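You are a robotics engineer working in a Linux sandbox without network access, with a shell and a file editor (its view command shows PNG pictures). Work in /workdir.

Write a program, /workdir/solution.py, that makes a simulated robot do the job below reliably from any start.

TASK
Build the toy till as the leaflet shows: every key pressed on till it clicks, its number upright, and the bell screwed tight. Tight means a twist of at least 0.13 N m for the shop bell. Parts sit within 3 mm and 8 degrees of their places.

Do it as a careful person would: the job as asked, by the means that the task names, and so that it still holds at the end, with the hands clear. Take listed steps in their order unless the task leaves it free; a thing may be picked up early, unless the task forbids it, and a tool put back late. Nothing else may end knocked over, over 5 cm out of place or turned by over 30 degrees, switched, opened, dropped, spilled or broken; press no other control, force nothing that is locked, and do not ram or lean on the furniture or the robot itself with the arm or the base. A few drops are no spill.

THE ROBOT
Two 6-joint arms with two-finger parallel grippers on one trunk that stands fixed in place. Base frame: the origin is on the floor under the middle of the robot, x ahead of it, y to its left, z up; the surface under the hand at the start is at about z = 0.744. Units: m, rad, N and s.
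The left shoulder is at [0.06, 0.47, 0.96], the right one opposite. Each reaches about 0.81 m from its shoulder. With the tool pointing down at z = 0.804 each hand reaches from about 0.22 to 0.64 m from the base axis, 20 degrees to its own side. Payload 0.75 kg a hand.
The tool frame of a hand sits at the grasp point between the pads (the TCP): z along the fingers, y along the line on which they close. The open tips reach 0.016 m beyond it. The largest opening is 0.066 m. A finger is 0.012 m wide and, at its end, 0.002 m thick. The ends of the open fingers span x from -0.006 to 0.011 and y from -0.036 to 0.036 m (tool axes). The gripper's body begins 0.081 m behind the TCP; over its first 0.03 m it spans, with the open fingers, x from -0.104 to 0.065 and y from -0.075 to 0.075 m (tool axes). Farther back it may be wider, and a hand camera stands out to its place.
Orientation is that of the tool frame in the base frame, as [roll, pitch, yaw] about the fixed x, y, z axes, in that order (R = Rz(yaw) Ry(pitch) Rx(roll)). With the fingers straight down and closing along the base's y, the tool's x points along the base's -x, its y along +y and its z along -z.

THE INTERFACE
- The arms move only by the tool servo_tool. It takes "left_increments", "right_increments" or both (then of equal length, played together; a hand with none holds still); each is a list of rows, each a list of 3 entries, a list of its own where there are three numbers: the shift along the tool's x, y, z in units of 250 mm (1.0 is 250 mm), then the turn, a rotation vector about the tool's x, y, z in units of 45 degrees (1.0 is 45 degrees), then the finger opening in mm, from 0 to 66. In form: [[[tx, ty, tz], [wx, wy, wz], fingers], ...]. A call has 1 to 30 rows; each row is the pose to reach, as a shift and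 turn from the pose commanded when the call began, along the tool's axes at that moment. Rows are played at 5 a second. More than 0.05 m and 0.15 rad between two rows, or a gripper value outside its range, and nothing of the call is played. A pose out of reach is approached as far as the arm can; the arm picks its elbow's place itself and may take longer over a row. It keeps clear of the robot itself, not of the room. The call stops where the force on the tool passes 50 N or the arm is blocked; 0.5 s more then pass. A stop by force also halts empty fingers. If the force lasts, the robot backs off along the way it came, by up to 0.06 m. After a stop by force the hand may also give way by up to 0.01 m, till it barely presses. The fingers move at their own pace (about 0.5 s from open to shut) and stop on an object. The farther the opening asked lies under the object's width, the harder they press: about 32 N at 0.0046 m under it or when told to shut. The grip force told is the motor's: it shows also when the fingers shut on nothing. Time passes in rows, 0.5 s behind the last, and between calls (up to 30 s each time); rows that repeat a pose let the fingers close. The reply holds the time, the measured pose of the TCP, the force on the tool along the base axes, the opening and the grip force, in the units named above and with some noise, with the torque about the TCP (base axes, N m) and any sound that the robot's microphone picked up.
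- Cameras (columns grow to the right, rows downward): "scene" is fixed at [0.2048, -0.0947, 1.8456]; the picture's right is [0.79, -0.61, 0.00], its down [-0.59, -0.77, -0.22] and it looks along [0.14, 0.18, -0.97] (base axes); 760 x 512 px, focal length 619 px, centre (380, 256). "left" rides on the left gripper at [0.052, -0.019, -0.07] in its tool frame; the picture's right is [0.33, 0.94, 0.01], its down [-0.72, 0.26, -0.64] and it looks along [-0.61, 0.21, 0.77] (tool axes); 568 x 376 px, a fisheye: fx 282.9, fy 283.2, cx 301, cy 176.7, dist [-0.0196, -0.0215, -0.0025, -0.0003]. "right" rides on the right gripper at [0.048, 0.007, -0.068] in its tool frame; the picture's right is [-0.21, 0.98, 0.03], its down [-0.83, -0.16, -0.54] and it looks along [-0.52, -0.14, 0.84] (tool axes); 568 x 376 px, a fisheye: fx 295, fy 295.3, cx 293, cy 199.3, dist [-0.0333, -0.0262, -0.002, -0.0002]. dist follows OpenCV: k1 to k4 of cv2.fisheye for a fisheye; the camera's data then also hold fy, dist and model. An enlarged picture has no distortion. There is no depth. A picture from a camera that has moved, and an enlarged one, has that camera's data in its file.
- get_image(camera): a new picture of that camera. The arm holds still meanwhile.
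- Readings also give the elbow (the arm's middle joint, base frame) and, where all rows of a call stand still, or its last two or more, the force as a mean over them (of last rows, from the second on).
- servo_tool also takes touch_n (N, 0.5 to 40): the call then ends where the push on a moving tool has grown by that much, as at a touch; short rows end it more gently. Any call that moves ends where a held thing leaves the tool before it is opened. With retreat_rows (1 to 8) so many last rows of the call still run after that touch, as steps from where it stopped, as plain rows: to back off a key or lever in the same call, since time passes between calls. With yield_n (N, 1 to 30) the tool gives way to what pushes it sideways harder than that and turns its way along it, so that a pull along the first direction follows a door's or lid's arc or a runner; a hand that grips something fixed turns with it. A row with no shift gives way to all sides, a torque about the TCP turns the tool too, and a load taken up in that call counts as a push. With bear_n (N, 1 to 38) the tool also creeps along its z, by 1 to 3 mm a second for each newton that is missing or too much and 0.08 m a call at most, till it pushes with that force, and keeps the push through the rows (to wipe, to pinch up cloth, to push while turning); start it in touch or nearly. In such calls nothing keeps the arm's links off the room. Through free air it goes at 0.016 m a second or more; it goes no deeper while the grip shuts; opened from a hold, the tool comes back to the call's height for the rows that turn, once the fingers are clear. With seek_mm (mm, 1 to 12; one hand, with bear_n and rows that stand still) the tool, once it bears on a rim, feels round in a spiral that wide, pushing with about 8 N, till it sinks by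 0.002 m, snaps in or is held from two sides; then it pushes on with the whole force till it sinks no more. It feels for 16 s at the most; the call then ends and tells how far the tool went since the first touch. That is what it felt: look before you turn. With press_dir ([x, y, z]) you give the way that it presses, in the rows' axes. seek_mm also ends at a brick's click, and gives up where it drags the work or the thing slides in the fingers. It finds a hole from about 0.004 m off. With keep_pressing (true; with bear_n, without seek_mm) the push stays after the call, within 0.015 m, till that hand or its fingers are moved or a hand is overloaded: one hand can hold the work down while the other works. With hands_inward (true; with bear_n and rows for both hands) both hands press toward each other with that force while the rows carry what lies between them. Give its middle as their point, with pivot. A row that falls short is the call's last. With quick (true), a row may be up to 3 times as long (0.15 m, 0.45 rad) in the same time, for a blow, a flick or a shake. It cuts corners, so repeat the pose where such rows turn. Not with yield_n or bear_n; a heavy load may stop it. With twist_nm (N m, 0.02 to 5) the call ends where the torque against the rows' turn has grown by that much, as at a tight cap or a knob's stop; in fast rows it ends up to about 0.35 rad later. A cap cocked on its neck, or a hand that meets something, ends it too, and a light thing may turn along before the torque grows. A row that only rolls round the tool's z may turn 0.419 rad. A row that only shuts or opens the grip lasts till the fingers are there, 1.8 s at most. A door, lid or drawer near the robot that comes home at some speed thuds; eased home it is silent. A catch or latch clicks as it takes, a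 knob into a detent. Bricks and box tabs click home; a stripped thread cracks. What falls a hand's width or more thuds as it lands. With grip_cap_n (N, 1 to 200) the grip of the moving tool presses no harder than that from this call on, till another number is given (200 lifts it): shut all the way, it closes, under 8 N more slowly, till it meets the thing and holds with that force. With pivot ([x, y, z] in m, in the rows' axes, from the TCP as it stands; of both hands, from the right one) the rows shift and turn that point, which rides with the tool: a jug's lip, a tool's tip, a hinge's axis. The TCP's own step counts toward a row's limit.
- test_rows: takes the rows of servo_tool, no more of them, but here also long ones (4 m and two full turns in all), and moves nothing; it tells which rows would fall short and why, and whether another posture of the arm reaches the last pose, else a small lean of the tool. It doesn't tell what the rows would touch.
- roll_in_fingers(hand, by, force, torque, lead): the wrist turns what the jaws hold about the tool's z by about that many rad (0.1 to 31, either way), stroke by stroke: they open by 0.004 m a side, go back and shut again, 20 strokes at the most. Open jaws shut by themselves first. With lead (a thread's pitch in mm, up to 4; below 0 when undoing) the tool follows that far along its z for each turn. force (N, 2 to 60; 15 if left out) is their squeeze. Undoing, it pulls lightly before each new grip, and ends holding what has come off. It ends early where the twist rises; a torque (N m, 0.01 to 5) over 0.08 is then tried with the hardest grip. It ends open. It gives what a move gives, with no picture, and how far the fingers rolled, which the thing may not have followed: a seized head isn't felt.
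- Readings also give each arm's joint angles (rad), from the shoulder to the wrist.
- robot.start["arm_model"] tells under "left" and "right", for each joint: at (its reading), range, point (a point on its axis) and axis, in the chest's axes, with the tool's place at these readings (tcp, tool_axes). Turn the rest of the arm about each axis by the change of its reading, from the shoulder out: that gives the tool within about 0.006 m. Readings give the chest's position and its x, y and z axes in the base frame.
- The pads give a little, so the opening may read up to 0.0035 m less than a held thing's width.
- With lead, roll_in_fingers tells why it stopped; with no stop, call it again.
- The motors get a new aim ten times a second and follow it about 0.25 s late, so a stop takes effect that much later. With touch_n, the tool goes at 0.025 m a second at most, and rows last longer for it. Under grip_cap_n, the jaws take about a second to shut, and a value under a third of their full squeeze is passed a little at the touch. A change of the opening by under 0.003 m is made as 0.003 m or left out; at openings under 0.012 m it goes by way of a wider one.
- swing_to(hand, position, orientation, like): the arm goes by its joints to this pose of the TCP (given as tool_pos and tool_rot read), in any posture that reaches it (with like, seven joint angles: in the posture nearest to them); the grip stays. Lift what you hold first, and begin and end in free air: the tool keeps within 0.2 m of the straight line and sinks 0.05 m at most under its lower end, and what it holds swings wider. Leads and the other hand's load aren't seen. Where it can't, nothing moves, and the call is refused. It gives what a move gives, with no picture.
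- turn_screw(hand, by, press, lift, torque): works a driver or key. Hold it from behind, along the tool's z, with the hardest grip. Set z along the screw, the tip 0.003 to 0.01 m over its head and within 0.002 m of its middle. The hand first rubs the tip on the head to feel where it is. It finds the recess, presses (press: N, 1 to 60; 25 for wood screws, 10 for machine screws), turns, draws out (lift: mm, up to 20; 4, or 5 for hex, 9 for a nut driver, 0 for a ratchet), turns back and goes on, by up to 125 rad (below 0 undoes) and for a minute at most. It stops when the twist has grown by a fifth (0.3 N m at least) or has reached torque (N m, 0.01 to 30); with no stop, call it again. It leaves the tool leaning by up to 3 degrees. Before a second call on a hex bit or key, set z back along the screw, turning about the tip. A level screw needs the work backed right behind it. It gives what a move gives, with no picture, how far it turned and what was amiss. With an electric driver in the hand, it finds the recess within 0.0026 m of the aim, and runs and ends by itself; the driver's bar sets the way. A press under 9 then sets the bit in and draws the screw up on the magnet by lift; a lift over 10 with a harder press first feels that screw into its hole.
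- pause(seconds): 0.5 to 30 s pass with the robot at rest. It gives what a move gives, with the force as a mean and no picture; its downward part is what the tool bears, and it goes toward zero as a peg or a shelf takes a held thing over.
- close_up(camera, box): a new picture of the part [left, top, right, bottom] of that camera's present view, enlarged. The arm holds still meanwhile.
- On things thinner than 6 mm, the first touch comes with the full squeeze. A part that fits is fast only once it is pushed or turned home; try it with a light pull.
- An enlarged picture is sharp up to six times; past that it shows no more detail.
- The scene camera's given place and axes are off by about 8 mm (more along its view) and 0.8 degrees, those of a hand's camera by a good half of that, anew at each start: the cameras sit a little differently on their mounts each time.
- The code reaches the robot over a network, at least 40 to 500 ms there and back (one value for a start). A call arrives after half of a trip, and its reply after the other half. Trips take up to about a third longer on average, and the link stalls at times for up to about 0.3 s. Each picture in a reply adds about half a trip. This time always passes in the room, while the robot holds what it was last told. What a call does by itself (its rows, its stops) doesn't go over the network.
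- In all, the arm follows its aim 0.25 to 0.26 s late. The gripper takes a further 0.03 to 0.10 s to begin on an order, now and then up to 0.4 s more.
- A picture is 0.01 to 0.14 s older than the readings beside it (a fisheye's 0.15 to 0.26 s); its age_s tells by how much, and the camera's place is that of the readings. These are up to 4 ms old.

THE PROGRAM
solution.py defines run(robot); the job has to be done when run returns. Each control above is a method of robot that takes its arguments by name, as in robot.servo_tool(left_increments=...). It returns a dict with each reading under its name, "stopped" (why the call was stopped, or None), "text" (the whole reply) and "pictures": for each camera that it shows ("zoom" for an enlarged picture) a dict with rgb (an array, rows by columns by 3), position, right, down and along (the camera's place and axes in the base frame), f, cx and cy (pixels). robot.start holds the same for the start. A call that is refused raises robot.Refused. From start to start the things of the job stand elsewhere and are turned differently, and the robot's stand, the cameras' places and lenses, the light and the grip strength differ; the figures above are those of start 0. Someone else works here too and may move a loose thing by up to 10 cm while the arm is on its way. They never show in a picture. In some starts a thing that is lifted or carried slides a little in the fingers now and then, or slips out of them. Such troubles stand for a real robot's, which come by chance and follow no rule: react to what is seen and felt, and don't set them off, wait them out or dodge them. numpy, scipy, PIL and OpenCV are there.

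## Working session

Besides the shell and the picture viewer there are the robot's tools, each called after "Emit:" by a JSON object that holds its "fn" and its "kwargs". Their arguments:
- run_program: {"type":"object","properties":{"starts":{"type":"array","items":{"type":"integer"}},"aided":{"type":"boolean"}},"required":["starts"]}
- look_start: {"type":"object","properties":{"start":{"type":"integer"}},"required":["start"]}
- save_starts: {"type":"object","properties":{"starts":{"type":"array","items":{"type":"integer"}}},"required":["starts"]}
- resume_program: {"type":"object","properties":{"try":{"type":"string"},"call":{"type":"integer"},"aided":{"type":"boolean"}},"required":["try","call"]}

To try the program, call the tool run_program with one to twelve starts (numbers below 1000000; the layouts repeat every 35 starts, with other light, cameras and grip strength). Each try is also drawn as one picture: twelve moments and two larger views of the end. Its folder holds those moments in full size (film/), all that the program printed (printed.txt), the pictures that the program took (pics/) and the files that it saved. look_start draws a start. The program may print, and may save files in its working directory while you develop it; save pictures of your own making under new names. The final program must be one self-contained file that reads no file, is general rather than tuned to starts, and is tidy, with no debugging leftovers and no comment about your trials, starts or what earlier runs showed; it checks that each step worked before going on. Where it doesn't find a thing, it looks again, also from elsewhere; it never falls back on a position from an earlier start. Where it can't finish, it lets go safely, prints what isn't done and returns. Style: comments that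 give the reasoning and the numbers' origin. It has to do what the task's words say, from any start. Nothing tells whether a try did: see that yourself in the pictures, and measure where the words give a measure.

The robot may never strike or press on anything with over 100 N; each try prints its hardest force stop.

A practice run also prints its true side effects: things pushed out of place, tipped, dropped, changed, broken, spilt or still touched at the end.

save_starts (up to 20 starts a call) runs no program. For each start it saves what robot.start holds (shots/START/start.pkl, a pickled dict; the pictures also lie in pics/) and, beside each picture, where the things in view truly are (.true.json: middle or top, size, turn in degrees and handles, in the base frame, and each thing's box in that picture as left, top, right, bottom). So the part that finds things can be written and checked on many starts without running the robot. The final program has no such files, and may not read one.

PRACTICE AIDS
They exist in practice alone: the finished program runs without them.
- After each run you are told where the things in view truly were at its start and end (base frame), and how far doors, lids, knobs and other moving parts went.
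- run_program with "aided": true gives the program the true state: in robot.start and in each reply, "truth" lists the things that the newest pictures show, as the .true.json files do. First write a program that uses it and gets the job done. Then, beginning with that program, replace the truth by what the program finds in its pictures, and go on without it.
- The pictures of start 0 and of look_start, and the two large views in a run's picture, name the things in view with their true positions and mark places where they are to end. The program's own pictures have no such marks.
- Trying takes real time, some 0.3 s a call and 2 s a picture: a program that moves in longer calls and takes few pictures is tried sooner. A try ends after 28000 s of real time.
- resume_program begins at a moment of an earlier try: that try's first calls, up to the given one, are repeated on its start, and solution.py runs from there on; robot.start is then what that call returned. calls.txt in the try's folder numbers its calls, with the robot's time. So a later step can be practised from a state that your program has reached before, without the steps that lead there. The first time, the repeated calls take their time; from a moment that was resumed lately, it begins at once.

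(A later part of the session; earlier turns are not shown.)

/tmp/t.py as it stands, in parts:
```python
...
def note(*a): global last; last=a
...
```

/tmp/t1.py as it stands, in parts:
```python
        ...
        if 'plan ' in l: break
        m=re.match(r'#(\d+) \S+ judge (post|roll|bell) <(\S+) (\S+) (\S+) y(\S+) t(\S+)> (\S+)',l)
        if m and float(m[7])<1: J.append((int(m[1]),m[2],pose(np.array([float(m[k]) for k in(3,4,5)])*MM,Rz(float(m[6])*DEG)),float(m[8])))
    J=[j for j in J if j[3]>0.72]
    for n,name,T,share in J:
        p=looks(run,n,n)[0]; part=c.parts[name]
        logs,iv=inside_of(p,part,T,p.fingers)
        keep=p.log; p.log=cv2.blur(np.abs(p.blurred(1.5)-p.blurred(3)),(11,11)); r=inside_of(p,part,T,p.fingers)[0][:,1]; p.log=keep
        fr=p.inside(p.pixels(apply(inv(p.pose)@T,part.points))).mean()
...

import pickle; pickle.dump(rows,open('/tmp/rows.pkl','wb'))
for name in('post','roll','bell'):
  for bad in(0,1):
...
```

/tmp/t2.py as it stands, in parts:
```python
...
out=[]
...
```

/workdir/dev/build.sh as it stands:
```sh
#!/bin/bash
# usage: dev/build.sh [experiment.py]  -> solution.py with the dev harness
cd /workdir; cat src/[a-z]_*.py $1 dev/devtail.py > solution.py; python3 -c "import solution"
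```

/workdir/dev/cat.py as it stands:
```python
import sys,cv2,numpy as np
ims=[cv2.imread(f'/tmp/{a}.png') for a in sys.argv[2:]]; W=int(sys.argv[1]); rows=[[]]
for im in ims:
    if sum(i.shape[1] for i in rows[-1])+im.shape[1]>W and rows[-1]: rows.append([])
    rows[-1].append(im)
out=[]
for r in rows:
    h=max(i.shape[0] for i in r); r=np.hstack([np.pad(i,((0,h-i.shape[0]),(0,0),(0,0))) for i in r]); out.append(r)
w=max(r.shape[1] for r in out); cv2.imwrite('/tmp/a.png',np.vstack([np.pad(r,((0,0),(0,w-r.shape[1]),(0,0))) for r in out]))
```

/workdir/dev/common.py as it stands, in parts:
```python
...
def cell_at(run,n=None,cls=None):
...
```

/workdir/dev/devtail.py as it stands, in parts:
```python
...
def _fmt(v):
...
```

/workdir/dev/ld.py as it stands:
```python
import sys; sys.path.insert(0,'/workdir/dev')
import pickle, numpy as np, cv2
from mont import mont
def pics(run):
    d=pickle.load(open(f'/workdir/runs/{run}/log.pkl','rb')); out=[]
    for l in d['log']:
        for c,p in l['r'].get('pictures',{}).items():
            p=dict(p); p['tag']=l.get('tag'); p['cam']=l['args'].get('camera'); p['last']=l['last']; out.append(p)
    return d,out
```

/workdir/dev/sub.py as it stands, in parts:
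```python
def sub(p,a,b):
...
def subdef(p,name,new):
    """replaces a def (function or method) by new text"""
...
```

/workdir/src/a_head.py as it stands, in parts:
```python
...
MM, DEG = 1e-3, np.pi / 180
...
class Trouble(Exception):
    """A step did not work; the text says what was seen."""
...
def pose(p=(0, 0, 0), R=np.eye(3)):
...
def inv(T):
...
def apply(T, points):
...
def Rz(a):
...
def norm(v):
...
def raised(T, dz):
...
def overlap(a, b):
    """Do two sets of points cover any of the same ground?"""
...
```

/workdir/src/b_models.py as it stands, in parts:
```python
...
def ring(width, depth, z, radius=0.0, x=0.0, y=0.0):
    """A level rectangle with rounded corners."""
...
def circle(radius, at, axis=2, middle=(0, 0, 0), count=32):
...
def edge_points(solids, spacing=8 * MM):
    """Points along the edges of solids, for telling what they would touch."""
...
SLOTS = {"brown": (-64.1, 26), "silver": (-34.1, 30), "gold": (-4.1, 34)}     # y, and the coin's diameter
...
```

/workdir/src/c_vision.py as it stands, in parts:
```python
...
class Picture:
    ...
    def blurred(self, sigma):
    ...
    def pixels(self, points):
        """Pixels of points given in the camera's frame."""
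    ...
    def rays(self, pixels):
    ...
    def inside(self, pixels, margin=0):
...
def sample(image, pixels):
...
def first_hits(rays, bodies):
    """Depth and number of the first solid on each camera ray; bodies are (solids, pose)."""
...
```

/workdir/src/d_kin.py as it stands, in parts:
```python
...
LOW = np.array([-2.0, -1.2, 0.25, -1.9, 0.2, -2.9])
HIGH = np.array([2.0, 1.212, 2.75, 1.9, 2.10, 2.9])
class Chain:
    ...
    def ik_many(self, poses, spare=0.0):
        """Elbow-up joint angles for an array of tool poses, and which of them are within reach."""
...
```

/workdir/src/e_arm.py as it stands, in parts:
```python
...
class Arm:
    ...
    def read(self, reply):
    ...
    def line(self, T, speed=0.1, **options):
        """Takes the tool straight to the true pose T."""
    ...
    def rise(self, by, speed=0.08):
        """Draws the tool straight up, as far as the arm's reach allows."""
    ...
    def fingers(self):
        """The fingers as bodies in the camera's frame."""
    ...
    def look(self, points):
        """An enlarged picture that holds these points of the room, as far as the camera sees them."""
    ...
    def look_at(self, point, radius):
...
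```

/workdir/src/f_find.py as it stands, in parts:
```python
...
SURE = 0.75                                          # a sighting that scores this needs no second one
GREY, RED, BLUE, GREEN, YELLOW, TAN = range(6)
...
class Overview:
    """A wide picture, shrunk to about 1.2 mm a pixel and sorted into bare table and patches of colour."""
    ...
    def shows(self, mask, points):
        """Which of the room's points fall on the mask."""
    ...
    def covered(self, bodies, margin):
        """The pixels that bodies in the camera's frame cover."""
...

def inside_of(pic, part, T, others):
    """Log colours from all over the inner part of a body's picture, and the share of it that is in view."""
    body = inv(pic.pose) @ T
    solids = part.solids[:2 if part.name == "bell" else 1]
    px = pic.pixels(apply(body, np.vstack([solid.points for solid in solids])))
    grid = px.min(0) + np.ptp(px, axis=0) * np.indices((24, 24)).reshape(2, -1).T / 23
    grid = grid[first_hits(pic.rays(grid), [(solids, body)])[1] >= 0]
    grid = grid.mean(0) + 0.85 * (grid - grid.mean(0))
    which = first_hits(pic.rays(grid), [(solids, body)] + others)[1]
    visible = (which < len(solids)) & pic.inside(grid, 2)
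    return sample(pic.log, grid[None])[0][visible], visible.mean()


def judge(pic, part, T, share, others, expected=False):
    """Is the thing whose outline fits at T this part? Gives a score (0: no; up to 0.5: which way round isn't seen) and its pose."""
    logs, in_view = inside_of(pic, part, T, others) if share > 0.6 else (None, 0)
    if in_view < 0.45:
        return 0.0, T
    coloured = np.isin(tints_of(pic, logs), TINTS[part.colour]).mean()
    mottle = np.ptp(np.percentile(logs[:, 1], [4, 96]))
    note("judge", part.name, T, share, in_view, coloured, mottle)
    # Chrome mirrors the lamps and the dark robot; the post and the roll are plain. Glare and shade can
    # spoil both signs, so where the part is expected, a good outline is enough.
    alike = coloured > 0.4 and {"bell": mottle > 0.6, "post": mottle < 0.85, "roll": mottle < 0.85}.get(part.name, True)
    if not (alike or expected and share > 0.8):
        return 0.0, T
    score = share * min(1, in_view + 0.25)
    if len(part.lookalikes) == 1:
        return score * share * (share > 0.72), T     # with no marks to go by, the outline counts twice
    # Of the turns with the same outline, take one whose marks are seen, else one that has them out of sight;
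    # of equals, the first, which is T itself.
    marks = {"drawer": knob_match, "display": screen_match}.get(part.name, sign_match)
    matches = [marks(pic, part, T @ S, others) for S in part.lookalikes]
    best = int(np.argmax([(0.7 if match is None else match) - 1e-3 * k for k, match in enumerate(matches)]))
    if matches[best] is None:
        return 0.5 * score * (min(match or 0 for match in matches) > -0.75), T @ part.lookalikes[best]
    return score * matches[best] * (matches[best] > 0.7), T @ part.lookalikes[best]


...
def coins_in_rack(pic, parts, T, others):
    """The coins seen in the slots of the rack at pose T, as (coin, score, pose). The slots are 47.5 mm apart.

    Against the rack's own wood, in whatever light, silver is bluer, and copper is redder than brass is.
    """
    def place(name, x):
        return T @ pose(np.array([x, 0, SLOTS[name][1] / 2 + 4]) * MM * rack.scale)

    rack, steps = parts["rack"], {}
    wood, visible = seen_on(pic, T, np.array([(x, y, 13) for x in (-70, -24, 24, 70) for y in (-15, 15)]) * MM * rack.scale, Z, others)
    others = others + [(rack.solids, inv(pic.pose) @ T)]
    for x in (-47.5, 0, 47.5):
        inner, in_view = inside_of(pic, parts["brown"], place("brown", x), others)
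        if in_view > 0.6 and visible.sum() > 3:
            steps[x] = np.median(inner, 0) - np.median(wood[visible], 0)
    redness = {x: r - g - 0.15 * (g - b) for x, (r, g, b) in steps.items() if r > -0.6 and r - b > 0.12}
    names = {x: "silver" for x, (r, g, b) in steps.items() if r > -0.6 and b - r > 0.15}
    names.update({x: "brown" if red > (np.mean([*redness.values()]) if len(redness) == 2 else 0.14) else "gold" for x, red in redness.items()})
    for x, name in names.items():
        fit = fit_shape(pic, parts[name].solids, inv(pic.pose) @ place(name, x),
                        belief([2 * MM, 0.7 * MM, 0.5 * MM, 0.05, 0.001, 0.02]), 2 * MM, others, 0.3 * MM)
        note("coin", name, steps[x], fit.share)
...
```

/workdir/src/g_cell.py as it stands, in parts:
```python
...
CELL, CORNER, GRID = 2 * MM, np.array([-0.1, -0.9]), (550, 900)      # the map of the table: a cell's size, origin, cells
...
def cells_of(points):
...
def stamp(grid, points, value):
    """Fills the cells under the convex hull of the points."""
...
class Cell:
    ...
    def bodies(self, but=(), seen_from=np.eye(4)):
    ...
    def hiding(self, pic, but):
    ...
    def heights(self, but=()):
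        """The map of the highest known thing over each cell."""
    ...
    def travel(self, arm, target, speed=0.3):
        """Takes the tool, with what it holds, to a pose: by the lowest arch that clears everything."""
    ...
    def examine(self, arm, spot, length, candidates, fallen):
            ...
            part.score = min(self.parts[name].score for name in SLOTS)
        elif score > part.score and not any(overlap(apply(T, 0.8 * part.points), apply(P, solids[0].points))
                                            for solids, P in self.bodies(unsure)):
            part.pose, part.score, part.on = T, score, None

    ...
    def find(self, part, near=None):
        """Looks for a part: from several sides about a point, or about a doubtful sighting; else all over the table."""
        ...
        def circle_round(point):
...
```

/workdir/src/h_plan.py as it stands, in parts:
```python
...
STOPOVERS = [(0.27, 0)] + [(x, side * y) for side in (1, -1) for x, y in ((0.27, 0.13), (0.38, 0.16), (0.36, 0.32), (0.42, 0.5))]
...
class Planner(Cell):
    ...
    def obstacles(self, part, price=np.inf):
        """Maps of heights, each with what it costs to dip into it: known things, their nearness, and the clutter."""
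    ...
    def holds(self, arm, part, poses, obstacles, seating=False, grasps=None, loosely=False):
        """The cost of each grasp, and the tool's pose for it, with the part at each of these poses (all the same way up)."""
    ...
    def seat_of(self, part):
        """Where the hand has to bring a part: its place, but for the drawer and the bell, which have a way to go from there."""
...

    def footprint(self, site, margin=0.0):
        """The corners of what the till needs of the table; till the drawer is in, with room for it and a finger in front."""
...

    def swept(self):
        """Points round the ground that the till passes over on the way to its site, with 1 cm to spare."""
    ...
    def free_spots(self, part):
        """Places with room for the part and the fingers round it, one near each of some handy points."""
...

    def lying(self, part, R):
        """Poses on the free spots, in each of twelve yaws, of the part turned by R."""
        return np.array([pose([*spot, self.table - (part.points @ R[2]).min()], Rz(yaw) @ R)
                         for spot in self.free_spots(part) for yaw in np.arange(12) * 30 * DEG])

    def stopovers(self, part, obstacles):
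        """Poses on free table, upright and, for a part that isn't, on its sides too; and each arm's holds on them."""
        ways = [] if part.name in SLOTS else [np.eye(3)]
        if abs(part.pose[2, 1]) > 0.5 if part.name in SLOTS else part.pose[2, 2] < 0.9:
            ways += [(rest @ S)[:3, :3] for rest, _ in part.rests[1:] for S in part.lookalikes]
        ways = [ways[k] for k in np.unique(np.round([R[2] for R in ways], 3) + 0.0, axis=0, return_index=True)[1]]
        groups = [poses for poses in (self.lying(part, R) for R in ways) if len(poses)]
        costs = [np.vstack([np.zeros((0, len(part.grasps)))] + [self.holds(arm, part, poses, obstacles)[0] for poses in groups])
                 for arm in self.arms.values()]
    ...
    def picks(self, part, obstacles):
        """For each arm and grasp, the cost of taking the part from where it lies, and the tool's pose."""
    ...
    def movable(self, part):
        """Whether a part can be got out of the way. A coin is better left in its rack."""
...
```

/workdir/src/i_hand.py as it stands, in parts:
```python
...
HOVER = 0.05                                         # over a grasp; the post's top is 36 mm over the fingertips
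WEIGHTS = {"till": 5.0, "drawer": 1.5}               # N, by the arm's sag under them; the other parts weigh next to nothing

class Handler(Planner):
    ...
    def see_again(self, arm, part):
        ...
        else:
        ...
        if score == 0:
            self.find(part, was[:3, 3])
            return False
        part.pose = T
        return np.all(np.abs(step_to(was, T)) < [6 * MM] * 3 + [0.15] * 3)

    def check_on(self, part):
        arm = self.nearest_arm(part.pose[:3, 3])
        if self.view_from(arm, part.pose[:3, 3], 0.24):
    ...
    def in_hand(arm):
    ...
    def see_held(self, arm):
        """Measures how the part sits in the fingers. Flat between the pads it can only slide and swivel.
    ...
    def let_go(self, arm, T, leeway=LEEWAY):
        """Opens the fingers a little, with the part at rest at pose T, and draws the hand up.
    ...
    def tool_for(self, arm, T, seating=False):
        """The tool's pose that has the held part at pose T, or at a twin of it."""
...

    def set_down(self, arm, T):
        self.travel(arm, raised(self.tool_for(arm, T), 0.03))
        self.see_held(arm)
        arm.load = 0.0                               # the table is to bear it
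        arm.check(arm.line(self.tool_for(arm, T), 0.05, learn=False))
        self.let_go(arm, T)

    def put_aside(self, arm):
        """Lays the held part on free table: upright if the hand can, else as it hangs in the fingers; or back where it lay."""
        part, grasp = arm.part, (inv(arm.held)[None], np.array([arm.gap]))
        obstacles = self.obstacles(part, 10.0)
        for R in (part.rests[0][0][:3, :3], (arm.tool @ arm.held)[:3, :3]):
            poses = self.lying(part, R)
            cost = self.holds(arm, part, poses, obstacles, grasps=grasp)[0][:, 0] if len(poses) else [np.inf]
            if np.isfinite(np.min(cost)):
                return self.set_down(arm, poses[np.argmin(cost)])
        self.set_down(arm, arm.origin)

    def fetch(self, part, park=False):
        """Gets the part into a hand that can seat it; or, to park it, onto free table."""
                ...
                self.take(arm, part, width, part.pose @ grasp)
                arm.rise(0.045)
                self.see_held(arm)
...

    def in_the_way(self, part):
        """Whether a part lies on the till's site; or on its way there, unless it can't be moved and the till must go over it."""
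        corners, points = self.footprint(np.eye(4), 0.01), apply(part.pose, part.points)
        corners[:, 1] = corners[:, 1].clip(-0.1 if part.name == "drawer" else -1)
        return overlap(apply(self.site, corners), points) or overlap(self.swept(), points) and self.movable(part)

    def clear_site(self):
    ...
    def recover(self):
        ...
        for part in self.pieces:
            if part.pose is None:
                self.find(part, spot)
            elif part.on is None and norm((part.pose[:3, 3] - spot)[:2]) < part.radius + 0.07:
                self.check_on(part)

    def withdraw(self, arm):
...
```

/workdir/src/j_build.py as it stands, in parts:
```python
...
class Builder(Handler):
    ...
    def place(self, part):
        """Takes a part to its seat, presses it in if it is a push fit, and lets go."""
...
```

View /tmp/a.png

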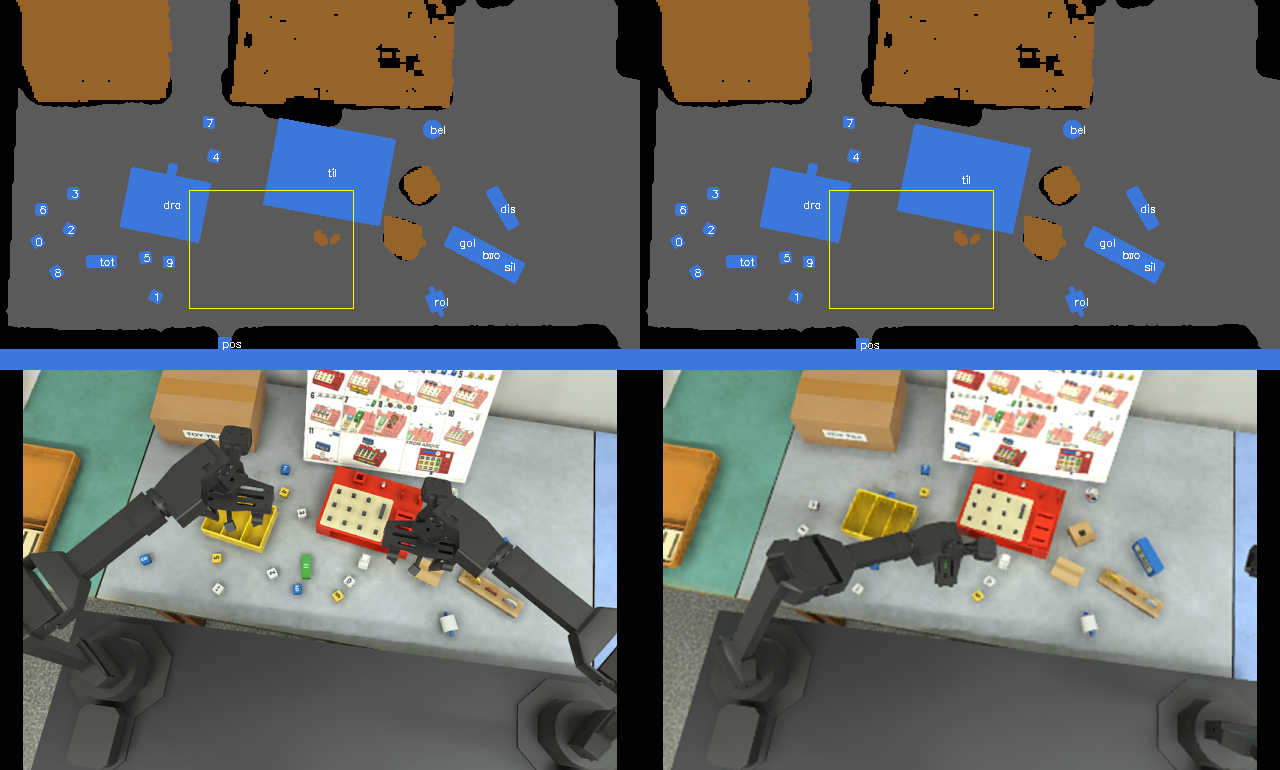

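```bash
cd /workdir && export OMP_NUM_THREADS=1; for d in runs/0*; do awk -v d=${d#runs/} '/CHECKPOINT parked/{p=1} p&&/till_move/{c=$4" "$5} p&&/REPLY.*stopped/{s++} p&&/see_till/{l=$0} /before drawer/{print d,c,"stops",s+0,l; exit}' $d/notes.txt | cut -c1-110; done; python3 - <<'E'
exec(open('/workdir/dev/common.py').read())
c=cell_at('031_start76',490); p=c.parts['drawer']; ob=c.obstacles(p)
for a in c.arms.values():
    for k,o in (('none',[]),('known',ob[:1]),('all',ob)):
        print(a.hand,k,c.holds(a,p,c.seat_of(p)[None],o,True)[0].min())
print(c.free_spots(p)); pk=c.picks(p,ob)[0]; print(pk.min(1))
d=np.array([c.holds(a,p,c.seat_of(p)[None],ob,True)[0][0] for a in c.arms.values()]); print((pk+d).min(), _fmt(p.pose),_fmt(c.seat_of(p)))
for k in np.argsort(d[0])[:5]: print(k,d[0,k],pk[0,k],_fmt(p.pose@p.grasps[k]),c.arms['left'].chain.ik_many((p.pose@p.grasps[k])[None],0.006))
print(LOW,HIGH)
E
```

```text
029_start36 2.6 left stops 0 #361 396s see_till 0.95 [0.88 -2.2 -0.93 0.95 3.6 0.02]
029_start60 10.1 left stops 1 #347 430s see_till 0.93 [1.8 -1.2 -0.75 -6.7 1.1 4.3]
029_start61 4 right stops 0 #327 346s see_till 0.99 [0.48 0.44 -1.8 1.4 4.5 -19.9]
029_start64 2.2 right stops 0 #332 416s see_till 0.94 [3.1 -1.3 1.3 -0.12 0.07 -11.6]
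029_start65 2.3 right stops 0 #298 339s see_till 0.99 [-0.89 1.4 -1.4 1.6 7.6 -5.3]
029_start66 0.93 right stops 0 #905 1366s see_till 0.96 [0.42 1.2 -0.5 -0.18 -0.78 -2.7]
029_start67 5.2 left stops 0 #329 426s see_till 0.92 [0.69 -0.83 0.97 7.8 -8 -10.6]
030_start36 2.4 left stops 0 #339 393s see_till 0.94 [1.5 -3.7 -0.93 -3.1 2.2 -2.8]
030_start60 10.1 left stops 1 #343 436s see_till 0.94 [3.2 -0.33 -0.63 -3 -2.8 2]
030_start61 3.9 right stops 0 #347 363s see_till 0.99 [3.5 0.51 -1.5 2.9 3.3 -14.2]
030_start63 3.4 left stops 0 #370 554s see_till 0.93 [-2 -1.6 0.26 1.2 0.56 3.2]
030_start64 2.2 right stops 0 #392 517s see_till 0.94 [0.03 -0.98 1.2 -1.1 -0.05 -11.9]
030_start65 2.2 right stops 0 #293 337s see_till 0.99 [1.7 1.3 -1 1.2 7.9 -9.1]
030_start66 0.92 right stops 0 #310 387s see_till 0.94 [1.8 2.5 -0.7 0.49 -0.74 -3.3]
030_start67 5.1 left stops 0 #446 551s see_till 0.93 [-1.3 -3.5 0.78 7.7 -7.6 -7.1]
031_start70 3.1 right stops 0 #282 358s see_till 0.89 [2 0.69 0.6 2.7 1.9 -15.3]
031_start72 5.4 right stops 0 #322 375s see_till 0.99 [-0.07 -1.3 -1.8 3 2.2 -11.2]
031_start73 1.6 right stops 0 #522 697s see_till 0.95 [1.4 0.3 0.61 -3.5 -1.3 -3.6]
031_start74 4.4 right stops 0 #368 413s see_till 0.99 [1.4 5.4 0.46 -1.2 0.46 -1.8]
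031_start75 5.3 left stops 0 #338 394s see_till 0.86 [-1.7 -2.5 0.26 5 -4.4 -7.7]
031_start76 2.5 left stops 8 #490 539s see_till 0.98 [-2.7 -3.4 -0.55 3.9 3.3 3.9]
031_start78 11.8 right stops 0 #369 380s see_till 0.88 [1.7 -0.63 -2.4 9.9 4.6 0.57]
left none 0.7680544530835653
left known 0.7960585925794311
left all 0.8265582203070698
right none 4.041112881054433
right known inf
right all inf
[[ 0.4 -0.5]
 [ 0.4 -0.5]
 [ 0.6 -0.4]]
[ 0. inf]
inf <468.7 308.3 741.7 y78.7 t0.0> <382.3 118.3 747.2 y-179.8 t0.3>
48 0.8265582203070698 inf <490.7 303.9 775.1 y-11.3 t180.0> (array([[-0.4,  0.6,  1.6,  0. ,  0.9,  3. ]]), array([False]))
145 0.8966962124228343 inf <479.7 306.1 775.4 y-11.3 t172.5> (array([[-0.4,  0.7,  1.5, -0. ,  1.1,  3. ]]), array([False]))
95 0.9291402595365565 inf <489.2 304.2 774.6 y-11.3 t172.5> (array([[-0.4,  0.6,  1.7,  0. ,  0.7,  2.9]]), array([False]))
49 0.9321995260081765 inf <492.2 303.6 775.4 y-11.3 t172.5> (array([[-0.4,  0.7,  1.5, -0. ,  1.1,  3. ]]), array([False]))
144 1.1960585925794311 inf <478.1 306.5 775.1 y-11.3 t180.0> (array([[-0.4,  0.6,  1.7,  0. ,  0.9,  3. ]]), array([False]))
[-2.  -1.2  0.2 -1.9  0.2 -2.9] [2.  1.2 2.8 1.9 2.1 2.9]
```

```bash
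cd /workdir && for d in runs/03*; do awk -v d=${d#runs/} '/TROUBLE/{t=substr($1,2)} /see_again [^ ]* 0 /{n=substr($1,2); if(n-t>25) {w=$4; printf "%s %s %s %s", d,$1,$2,$4}} w&&/ find /{print " ->",$5,$6,$7,$8,$9,$10; w=""}' $d/notes.txt; done; grep -h "see_again" runs/03*/notes.txt | awk '$5>0 && $5<0.7 {print $4,$5}' | sort | tr '\n' ';'
```

```text
030_start36 #197 164s total -> 0.76 <364.8 197.4 744.5 y-125.6 t0.0>
030_start36 #1273 1688s roll -> 0.54 <237.0 -188.3 753.0 y152.5 t0.0>
030_start36 #1327 1754s roll -> 0 None    
030_start36 #2052 3032s roll -> 0.55 <194.8 -852.3 753.0 y-0.5 t0.0>
030_start36 #2092 3116s roll -> 0.68 <167.5 -951.3 753.0 y9.5 t0.0>
030_start36 #2127 3166s roll -> 0 None    
030_start60 #302 365s 9 -> 0.91 <327.2 31.5 747.8 y-106.9 t0.0>
030_start64 #246 267s 3 -> 0.96 <390.6 34.3 740.6 y-65.4 t0.0>
030_start67 #358 405s 1 -> 0.92 <244.9 -13.7 738.7 y80.3 t0.0>
031_start70 #263 318s 6 -> 0.95 <516.4 354.6 752.6 y177.6 t0.0>
031_start72 #301 335s 9 -> 0.9 <246.7 260.6 748.2 y-128.5 t0.0>
031_start72 #912 1222s post -> 0.67 <199.2 470.5 773.4 y91.8 t0.0>
031_start72 #927 1236s post -> 0.57 <198.6 477.5 773.4 y12.0 t0.0>
031_start73 #378 517s 3 -> 0.49 <297.4 341.4 753.0 y16.9 t90.0>
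031_start73 #426 577s drawer -> 0.29 <352.9 721.6 741.8 y-95.1 t0.0>
031_start73 #449 611s 2 -> 0.42 <199.8 457.1 753.0 y87.9 t90.0>
031_start73 #503 661s 8 -> 0.94 <337.0 462.7 749.9 y-42.8 t0.0>
031_start73 #527 706s drawer -> 0 None    
031_start74 #317 348s 2 -> 0.95 <457.0 375.4 744.3 y-28.2 t0.0>
031_start74 #336 366s total -> 0.74 <492.1 378.8 747.2 y14.7 t90.0>
031_start78 #414 440s bell -> 0.89 <405.0 -558.3 751.1 y5.0 t0.0>
031_start78 #424 451s bell -> 0.94 <403.7 -558.9 751.1 y-0.8 t0.0>
031_start78 #446 472s bell -> 0.92 <404.9 -558.4 751.1 y-6.7 t0.0>
031_start78 #456 484s bell -> 0.87 <405.0 -558.7 751.1 y-4.0 t0.0>
1 0.35;1 0.36;1 0.36;1 0.36;1 0.44;1 0.44;1 0.46;2 0.65;bell 0.62;bell 0.63;display 0.39;display 0.41;display 0.42;display 0.46;display 0.47;display 0.48;display 0.5;display 0.5;display 0.5;display 0.5;display 0.5;display 0.5;display 0.5;post 0.52;post 0.55;post 0.64;post 0.68;total 0.43;total 0.45;
```

```bash
cd /workdir && export OMP_NUM_THREADS=1; grep -e "judge bell" -e "again bell" runs/031_start78/notes.txt | awk '{n=substr($1,2); if(n>400 && (n==414||n==424||n==446||n==456||n>460))print}' | cut -c1-120 | head -14;  grep -e " total " runs/031_start74/notes.txt | cut -c1-140 | sed -n 3,16p; python3 dev/show.py 031_78 3 0.5 414 424; cp /tmp/a.png /tmp/1.png;  python3 dev/show.py 031_74 3 0.5 317 336 338; cp /tmp/a.png /tmp/2.png; python3 dev/cat.py 1500 1 2
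```

```text
#414 440s judge bell <407.3 -556.6 751.1 y-9.2 t0.0> 0.68 1 0.98 1.8
#414 440s see_again bell 0 [2.6 2.8 0 0 0 31.3]
#424 451s judge bell <405.8 -556.3 751.1 y-10.9 t0.0> 0.72 1 0.98 1.7
#424 451s see_again bell 0 [1 1.9 0 0 0 -277]
#446 472s judge bell <408.2 -557.2 751.1 y6.1 t0.0> 0.69 1 0.98 1.6
#446 472s see_again bell 0 [2.2 -1.2 0 0 0 -40.9]
#456 484s judge bell <406.8 -556.6 751.1 y-7.5 t0.0> 0.7 1 0.98 1.7
#456 484s see_again bell 0 [1.7 2 0 0 0 -14.1]
#463 490s judge bell <405.0 -558.7 751.1 y-4.0 t0.0> 0.93 1 0.99 1.4
#466 495s judge bell <406.0 -556.6 751.1 y-5.4 t0.0> 0.79 1 0.99 1.7
#466 495s see_again bell 0.63 [0.81 2.2 0 0 0 -23]
#250 248s plan total left 0.12 2.9 <357.0 23.9 757.3 y105.0 t172.5> <484.0 372.0 744.3 y30.0 t0.0>
#253 253s judge total <358.2 26.4 744.3 y105.0 t0.0> 1 1 0.94 0.84
#253 253s see_again total 0.89 [0.51 -1.8 0 0 0 3.14e+03]
#253 253s plan total left 0.12 2.9 <358.6 24.9 757.3 y105.0 t172.5> <484.0 372.0 744.3 y30.0 t0.0>
#255 255s judge total <357.9 26.4 744.3 y-75.1 t0.0> 1 1 0.95 0.84
#255 255s see_again total 0.89 [-0.02 -0.24 0 0 0 -0.64]
#258 260s grip total 55.8 57.6 32.7
#260 262s see_held total 0.99 55.8 [-0.37 0.01 0.41 0.11 -0.19 -0.23]
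#263 266s see_held total 0.99 55.8 [0.15 0.01 -0.14 0.12 -0.07 -0.24]
#336 366s see_again total 0 [8.3 3.8 0 0 0 -267]
#339 369s judge total <491.4 379.3 747.2 y14.7 t90.0> 0.85 1 1 0.31
#339 369s identify [0.49 0.38 0.75] 0.06 total 0.42
#343 373s judge total <490.4 378.3 747.2 y14.0 t90.0> 0.94 1 1 0.6
#343 373s identify [0.49 0.38 0.75] 0.06 total 0.47
```

View /tmp/a.png

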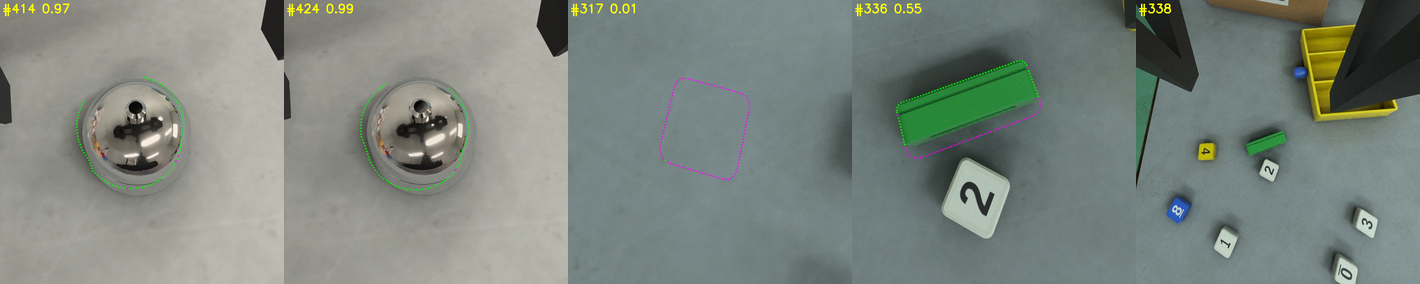

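```bash
cd /workdir && cat dev/sub.py && cat dev/t_plan.py && cat dev/digest.py | head -40; grep -n "def edge_points" -A8 src/*.py; grep -n "def overlap" -A8 src/a_head.py
```

```text
def sub(p,a,b):
    import glob; p=glob.glob('/workdir/src/'+p+'*')[0] if '/' not in p else p
    s=open(p).read(); assert s.count(a)==1,(p,a,s.count(a)); open(p,'w').write(s.replace(a,b))
def subdef(p,name,new):
    """replaces a def (function or method) by new text"""
    import glob,re; p=glob.glob('/workdir/src/'+p+'*')[0]; L=open(p).read().split('\n')
    i=[k for k,l in enumerate(L) if re.match(r'\s*def '+name+r'\(',l)]; assert len(i)==1,(name,i); i=i[0]
    ind=len(L[i])-len(L[i].lstrip()); j=i+1
    while j<len(L) and (not L[j].strip() or len(L[j])-len(L[j].lstrip())>ind): j+=1
    while not L[j-1].strip(): j-=1
    L[i:j]=new.strip('\n').split('\n') if new else []
    if not new: del L[i]
    open(p,'w').write('\n'.join(L))
exec(open('/workdir/dev/common.py').read())
for run in sorted(glob.glob('/workdir/runs/02[79]_*')):
    r=run.split('/')[-1]
    c=cell_at(r)
    t0=time.time(); arm,k=c.till_move(*c.sites()); P=[p for p in c.pieces if p.pose is not None]; msg=[]
    for p in sorted(filter(c.in_the_way,P),key=lambda p:-p.pose[1,3]):
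        try: p.pose=c.plan(p,True)[3]; msg.append(p.name)
        except Trouble as e: msg.append('!'+p.name)
    msg.append('| left'); msg+=[p.name for p in P if c.in_the_way(p)]; msg.append('|')
    passed = np.maximum(c.heights([c.till]), c.clutter)[stamp(np.zeros(GRID, np.uint8), c.swept(), 1) > 0]; msg.append('%.0f|'%(1e3*(passed.max()-c.table)))
    c.put(c.till,c.site); c.route=[c.site]
    for p in P:
        try:
            for i in range(5):
                a,w,tool,stop=c.plan(p)
                if stop is None: break
                p.pose=stop
            if i: msg.append(f'{p.name}+{i}')
        except Trouble as e: msg.append('!'+p.name)
        p.pose=c.seat_of(p)
        if p.name=='drawer': c.poke(p,(0,-82,12),[p.pose,c.till.pose@p.place])
        p.pose=c.till.pose@p.place; p.on=c.till
    print(r[-2:],'%.1fs'%(time.time()-t0),*msg)
import sys,re,collections
L=open(sys.argv[1]).read().split('\n'); tries=collections.Counter(); pr={}; out=[]; picks=0; tw=''
for i,l in enumerate(L):
    w=l.split()
    if len(w)<3 or w[0][0]!='#': continue
    k=w[2]; last=w[0]+' '+w[1]
    if k=='slide_in' and w[4]=='2': tries[w[3]]+=1
    if k=='feed': tries['drawer']+=1
    if k=='grip': picks+=1
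    if k=='proud': pr[w[3]]=w[6] if w[3]=='drawer' else w[7]
    if k=='see_held':
        v=[abs(float(x)) for x in re.findall(r'-?[\d.]+(?:e\+\d+)?',l.split('[')[1])] if '[' in l else [0]*6
        if float(w[4])<0.6 or max(v[:3])>3 or max(v[3:])>120: out.append(l)
    if k in('TROUBLE','find') or k=='REPLY' and not re.search(r'\[heard: snap\]|torque grew',l) or k=='poke' and 'bell' in pr: out.append(l.replace('REPLY servo_tool',''))
    if k=='Traceback':
        j=i+1
        while L[j].startswith(' '): j+=1
        out.append(w[0]+' EXC '+' < '.join(x.split(', ',1)[1] for x in L[i:j][::-1] if 'File' in x)[:120]+L[j][:120])
seen=collections.Counter(); key=lambda l: re.sub(r'[-\d.]{2,}','',l.split(None,2)[2])[:28]
tot=collections.Counter(map(key,out)); n=0
for l in out:
    seen[key(l)]+=1
    if seen[key(l)]<=(2 if tot[key(l)]==2 else 1) and (n<14 or 'EXC' in l): n+=1; print(re.sub(r' \d+s +',' ',l,count=1)[:250 if 'EXC' in l else 130],'x%d'%tot[key(l)] if tot[key(l)]>2 else '')
print(last,'picks',picks,'| tries',*[f'{k}:{v}' for k,v in tries.items() if v>(3 if k=='drawer' else 1)],'| proud',len(pr),*[f'{k}:{v}' for k,v in pr.items() if abs(float(v))>0.9])
src/b_models.py:53:def edge_points(solids, spacing=8 * MM):
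src/b_models.py-54-    """Points along the edges of solids, for telling what they would touch."""
src/b_models.py-55-    ends = np.vstack([s.points[ConvexHull(s.points).simplices[:, [0, 1, 1, 2, 2, 0]].reshape(-1, 2)] for s in solids])
src/b_models.py-56-    points = np.vstack([s.points for s in solids] + [np.linspace(a, b, 2 + int(norm(b - a) / spacing)) for a, b in ends])
src/b_models.py-57-    return points[np.unique(np.rint(points / spacing), axis=0, return_index=True)[1]]
src/b_models.py-58-
src/b_models.py-59-
src/b_models.py-60-# Sizes are in mm at the kit's middle size; all parts grow or shrink by one factor, found at the start.
src/b_models.py-61-# They are the parts' own, measured from camera pictures. The till's frame: x to the right,
83:def overlap(a, b):
84-    """Do two sets of points cover any of the same ground?"""
85-    return cv2.intersectConvexConvex(*(cv2.convexHull(np.float32(p[:, :2] / MM)) for p in (a, b)))[0] > 0
86-
87-
88-def nudge(T, step):
89-    """T moved by a shift and a turn (six numbers) in its own axes."""
90-    return T @ pose(step[:3], turn(step[3:]))
91-
```

```bash
cd /workdir && python3 - <<'E'
exec(open('dev/sub.py').read())
subdef('f_find','inside_of','''
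def inside_of(pic, part, T, others):
    """The visible pixels of a grid over the inner part of a body's picture, and their share of that grid."""
    body = inv(pic.pose) @ T
    solids = part.solids[:2 if part.name == "bell" else 1]
    px = pic.pixels(apply(body, np.vstack([solid.points for solid in solids])))
    grid = px.min(0) + np.ptp(px, axis=0) * np.indices((24, 24)).reshape(2, -1).T / 23
    grid = grid[first_hits(pic.rays(grid), [(solids, body)])[1] >= 0]
    grid = grid.mean(0) + 0.85 * (grid - grid.mean(0))
    which = first_hits(pic.rays(grid), [(solids, body)] + others)[1]
    visible = (which < len(solids)) & pic.inside(grid, 2)
    return grid[None, visible], visible.mean()
''')
sub('f_find','''    logs, in_view = inside_of(pic, part, T, others) if share > 0.6 else (None, 0)
    if in_view < 0.45:
        return 0.0, T
''','''    pixels, in_view = inside_of(pic, part, T, others) if share > 0.6 else (None, 0)
    if in_view < 0.45:
        return 0.0, T
    logs = sample(pic.log, pixels)[0]
''')
sub('f_find','''    # Chrome mirrors the lamps and the dark robot; the post and the roll are plain. Glare and shade can
    # spoil both signs, so where the part is expected, a good outline is enough.
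    alike = coloured > 0.4 and {"bell": mottle > 0.6, "post": mottle < 0.85, "roll": mottle < 0.85}.get(part.name, True)
    if not (alike or expected and share > 0.8):
        return 0.0, T
    score = share * min(1, in_view + 0.25)
    if len(part.lookalikes) == 1:
        return score * share * (share > 0.72), T     # with no marks to go by, the outline counts twice
''','''    # Chrome mirrors the lamps and the dark robot; the post and the roll are plain. Glare and shade can
    # spoil both signs, so where the part is expected, a good outline is enough.
    alike = coloured > 0.4 and {"bell": mottle > 0.6, "post": mottle < 0.85, "roll": mottle < 0.85}.get(part.name, True)
    if not (alike or expected and share > 0.8) or part.name in ("post", "roll", *SLOTS) and speckled(pic, pixels):
        return 0.0, T
    if len(part.lookalikes) == 1:                    # with no marks to go by, it takes nearly all of the outline to be sure
        return in_view * share ** 3 * (expected or share > 0.75), T
    score = share * min(1, in_view + 0.25)
''')
sub('f_find','''def judge(pic''','''def speckled(pic, pixels):
    """Whether there is no smooth place among the pixels. On the floor's speckles, any outline finds edges."""
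    grain = cv2.blur(np.abs(pic.blurred(1.5) - pic.blurred(3))[..., 1], (11, 11))
    return np.percentile(sample(grain, pixels), 15) > 0.006


def judge(pic''')
sub('f_find','''        inner, in_view = inside_of(pic, parts["brown"], place("brown", x), others)''','''        pixels, in_view = inside_of(pic, parts["brown"], place("brown", x), others)''')
sub('f_find','''np.median(inner, 0) - np''','''np.median(sample(pic.log, pixels)[0], 0) - np''')

sub('g_cell','''        elif score > part.score and not any(overlap(apply(T, 0.8 * part.points), apply(P, solids[0].points))
                                            for solids, P in self.bodies(unsure)):
''','''        elif score >= SURE or score > part.score and not any(overlap(apply(T, 0.8 * part.points), apply(P, solids[0].points))
                                                             for solids, P in self.bodies(unsure)):
''')

subdef('h_plan','free_spots','''
    def room_for(self, part):
        """The map of how far it is to the nearest thing, to the table's edge, and to the ground that the till needs."""
        free = stamp(np.uint8(self.floor & (self.heights([part]) < self.table + MM)), self.swept(), 0)
        return cv2.distanceTransform(stamp(free, self.footprint(self.site, 0, part), 0), cv2.DIST_L2, 5) * CELL
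''')
subdef('h_plan','lying','''
    def lying(self, part, R):
        """Poses on free table, in twelve yaws, of the part turned by R: where it is, and on the roomiest spot near each handy point."""
        room, edges = self.room_for(part), edge_points(part.solids[:4])
        places = CORNER + np.argwhere(room[::4, ::4] > 0) * 4 * CELL
        spare = room[cells_of(places)] - norm((part.points @ R.T)[:, :2]).max()
        merit = np.minimum(spare, 0.045) + 2 * np.minimum(spare, 0.015)
        spots = [places[np.argmax(merit - 0.3 * norm(places - near))] for near in STOPOVERS]
        spots += [] if part.pose is None else [part.pose[:2, 3]]
        poses = [pose([*spot, self.table - (part.points @ R[2]).min()], Rz(yaw) @ R)
                 for spot in np.unique(spots, axis=0) for yaw in np.arange(12) * 30 * DEG]
        return np.array([T for T in poses if room[cells_of(apply(T, edges))].min() > 0.014])
''')
subdef('h_plan','footprint','''
    def footprint(self, site, margin=0.0, part=None):
        """The corners of the table that a part must leave to the till; till the drawer is in, with room for that and a finger in front."""
        drawer = self.parts["drawer"]
        front = -100 if drawer.on or part is drawer else -225
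        return apply(site, ring(220 * self.scale + 2 * margin / MM, (82 - front) * self.scale + 2 * margin / MM, 0, 0,
                                0, (82 + front) / 2 * self.scale) * MM)
''')
subdef('i_hand','in_the_way','''
    def in_the_way(self, part):
        """Whether a part lies on the till's site; or on its way there, unless it can't be moved and the till must go over it."""
        points = apply(part.pose, part.points)
        return overlap(self.footprint(self.site, 0.01, part), points) or overlap(self.swept(), points) and self.movable(part)
''')
subdef('i_hand','set_down','''
    def set_down(self, arm, T):
        """Lays the held part at pose T, unless the camera sees or the hand feels that something has been put there."""
        part = arm.part
        self.travel(arm, raised(self.tool_for(arm, T), CARRY))
        self.see_held(arm)
        ground = np.vstack([np.r_[T[:2, 3], self.table] + circle(share * (part.radius + 0.012), 0) for share in (0.3, 0.7, 1)])
        view = Overview(arm.look_at(ground.mean(0), part.radius + 0.06), self.table)
        coloured = (view.tints != GREY) & ~view.covered(self.hiding(view.pic, ()) + self.in_hand(arm), 4)
        note("set_down", view.shows(coloured, ground).mean())
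        if T is arm.origin or view.shows(coloured, ground).mean() < 0.08:
            arm.load = 0.0                           # the table is to bear it
            arm.line(self.tool_for(arm, T), 0.05, learn=False)
            note("down", (arm.tool @ arm.held - T)[:3, 3] * 1e3)
            if T is arm.origin or (arm.tool @ arm.held - T)[2, 3] < 7 * MM:
                return self.let_go(arm, T)
        self.floor = stamp(np.uint8(self.floor), ground, 0) > 0
        raise Trouble(f"something lies where the {part} was to be set down")
''')
subdef('i_hand','put_aside','''
    def put_aside(self, arm):
        """Lays the held part on free table: back where it lay; else upright if the hand can; else as it hangs in the fingers."""
        part, grasp = arm.part, (inv(arm.held)[None], np.array([arm.gap]))
        obstacles = self.obstacles(part, 10.0)
        for R in (None, part.rests[0][0][:3, :3], (arm.tool @ arm.held)[:3, :3]):
            poses = arm.origin[None] if R is None else self.lying(part, R)
            cost = self.holds(arm, part, poses, obstacles, grasps=grasp)[0][:, 0] if len(poses) else [np.inf]
            if np.min(cost) < 10:
                return self.set_down(arm, arm.origin if R is None else poses[np.argmin(cost)])
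        self.set_down(arm, arm.origin)
''')
sub('i_hand','''WEIGHTS =''','''CARRY = 0.045                                        # a part is carried this high, which clears all others but the post
WEIGHTS =''')
sub('i_hand','arm.rise(0.045)','arm.rise(CARRY)')
sub('i_hand','''            self.find(part, was[:3, 3])
            return False
''','''            self.find(part, was[:3, 3])
            track = np.vstack([apply(P, 1.2 * part.points) for P in (was, part.pose)])      # it may have shoved others on its way
            for other in self.pieces:
                if other is not part and other.on is None and other.pose is not None and overlap(track, apply(other.pose, other.points)):
                    self.find(other, other.pose[:3, 3])
            return False
''')
sub('i_hand','part.radius + 0.07:','part.radius + 0.13:')
E
grep -n "free_spots" src/*.py dev/*.py | head -3; sed -i 's/02\[79\]_\*/03[01]_*/' dev/t_plan.py; OMP_NUM_THREADS=1 python3 dev/t_plan.py
```

```text
36 1.8s total 1 9 2 roll bell post | left | -0|
60 1.4s 3 1 2 0 5 4 8 9 | left | -0|
61 2.2s 3 6 total 7 1 0 8 roll | left | -0| bell+1 9+1
63 2.2s 0 total 8 5 2 7 6 3 bell roll | left | 70|
64 2.2s total 5 drawer 3 4 0 9 7 roll 2 | left | -0| bell+1
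65 1.8s 5 2 7 3 total roll | left | 55| 4+1 6+1 1+1
66 1.6s 7 2 9 1 3 | left | 0| drawer+1 total+1
67 1.4s total 2 5 9 0 1 post | left | 160|
70 1.9s 9 5 0 2 | left | 0| bell+1 8+1
72 2.1s 7 0 4 2 8 3 bell | left | -0| display+1
73 1.8s 9 2 6 5 3 7 total 0 1 | left | 0|
74 1.8s 8 5 0 1 4 total 9 display | left | 0| 7+1
75 2.7s 1 total 6 0 5 9 display | left | 0| bell+1 post+1
76 1.3s 2 3 9 total 6 0 | left | 160|
77 1.9s total 9 1 bell | left | 40| 5+1
78 1.8s 9 8 5 1 2 3 6 post | left | -0| total+1
```

```bash
cd /workdir && python3 - <<'E'
exec(open('dev/sub.py').read())
sub('i_hand','for R in (None, part.rests[0][0][:3, :3], (arm.tool @ arm.held)[:3, :3]):','for R in [None] * (part.name not in SLOTS) + [part.rests[0][0][:3, :3], (arm.tool @ arm.held)[:3, :3]]:')
sub('g_cell','''            if part.pose is None:
                look(point, 0.3, 40 * DEG)
                if part.pose is not None:
                    circle_round(point)
''','''            best = part.score
            if best < 0.6:
                look(point, 0.3, 40 * DEG)
                if part.score > best:
                    circle_round(point)
''')
s=open('/tmp/t1.py').read()
s=s.replace("(post|roll|bell) <","(0|1|2|3) <").replace("for name in('post','roll','bell')","for name in '0123'").replace("J=[j for j in J if j[3]>0.72]","J=list({j[0]:j for j in J if j[3]>0.72}.values())")
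s=s[:s.index('import pickle; pickle')]+"print(' '.join('%.0f/%.0f'%(r[7],r[4]*100) for r in sorted(rows,key=lambda r:r[7])))"
open('/tmp/t2.py','w').write(s.replace("logs,iv=inside_of(p,part,T,p.fingers)","px,iv=inside_of(p,part,T,p.fingers)\n        if iv<.3: continue\n        logs=sample(p.log,px)[0]").replace("r=inside_of(p,part,T,p.fingers)[0][:,1]","r=sample(p.log,px)[0][:,1]"))
E
OMP_NUM_THREADS=1 python3 /tmp/t2.py
```

```text
5/79 7/75 7/96 9/82 9/78 11/100 12/100 12/89 14/99 14/100 14/100 14/91 17/97 19/98 19/100 19/100 21/100 22/95 23/96 23/96 24/95 24/100 28/100 30/96 32/100 40/100 40/92 40/98 40/82 41/100 41/94 45/100 46/100 46/92 47/93 51/99 53/100 54/100 55/93 57/100 57/98 59/98 59/98 59/93 61/100 62/100 62/100 63/98 64/77 66/96 69/100 75/86 78/93 80/76 81/98 82/100 83/73 83/74 84/81 84/98 86/79 87/73 87/98 90/78 92/88 93/74 93/100 94/73 100/77 100/75 101/75 103/73 103/100 104/76 104/96 109/92 110/96 110/74 110/98 111/96 112/100 113/86 114/100 115/74 117/85 119/75 120/76 125/100 130/75 133/100 136/94 139/77 142/98 142/75 142/74 143/80 145/78 149/77 152/92 154/84 169/78 175/79
```

```bash
cd /workdir && python3 - <<'E'
exec(open('dev/sub.py').read())
sub('f_find','''    if len(part.lookalikes) == 1:                    # with no marks to go by, it takes nearly all of the outline to be sure
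        return in_view * share ** 3 * (expected or share > 0.75), T
    score = share * min(1, in_view + 0.25)
''','''    by_outline = in_view * share ** 3 * (expected or share > 0.75)       # without marks, it takes nearly all of it to be sure
    if len(part.lookalikes) == 1:
        return by_outline, T
''')
sub('f_find','return 0.5 * score * (min','return 0.65 * by_outline * (min')
sub('f_find','return score * matches[best] *','return share * min(1, in_view + 0.25) * matches[best] *')
sub('f_find',"up to 0.5: which way","up to 0.65: which way")
E
dev/build.sh; rm -rf runs/029_*; df -h /workdir | tail -1
```

```text
/dev/vda        252G  4.7G   77G   6% /
```

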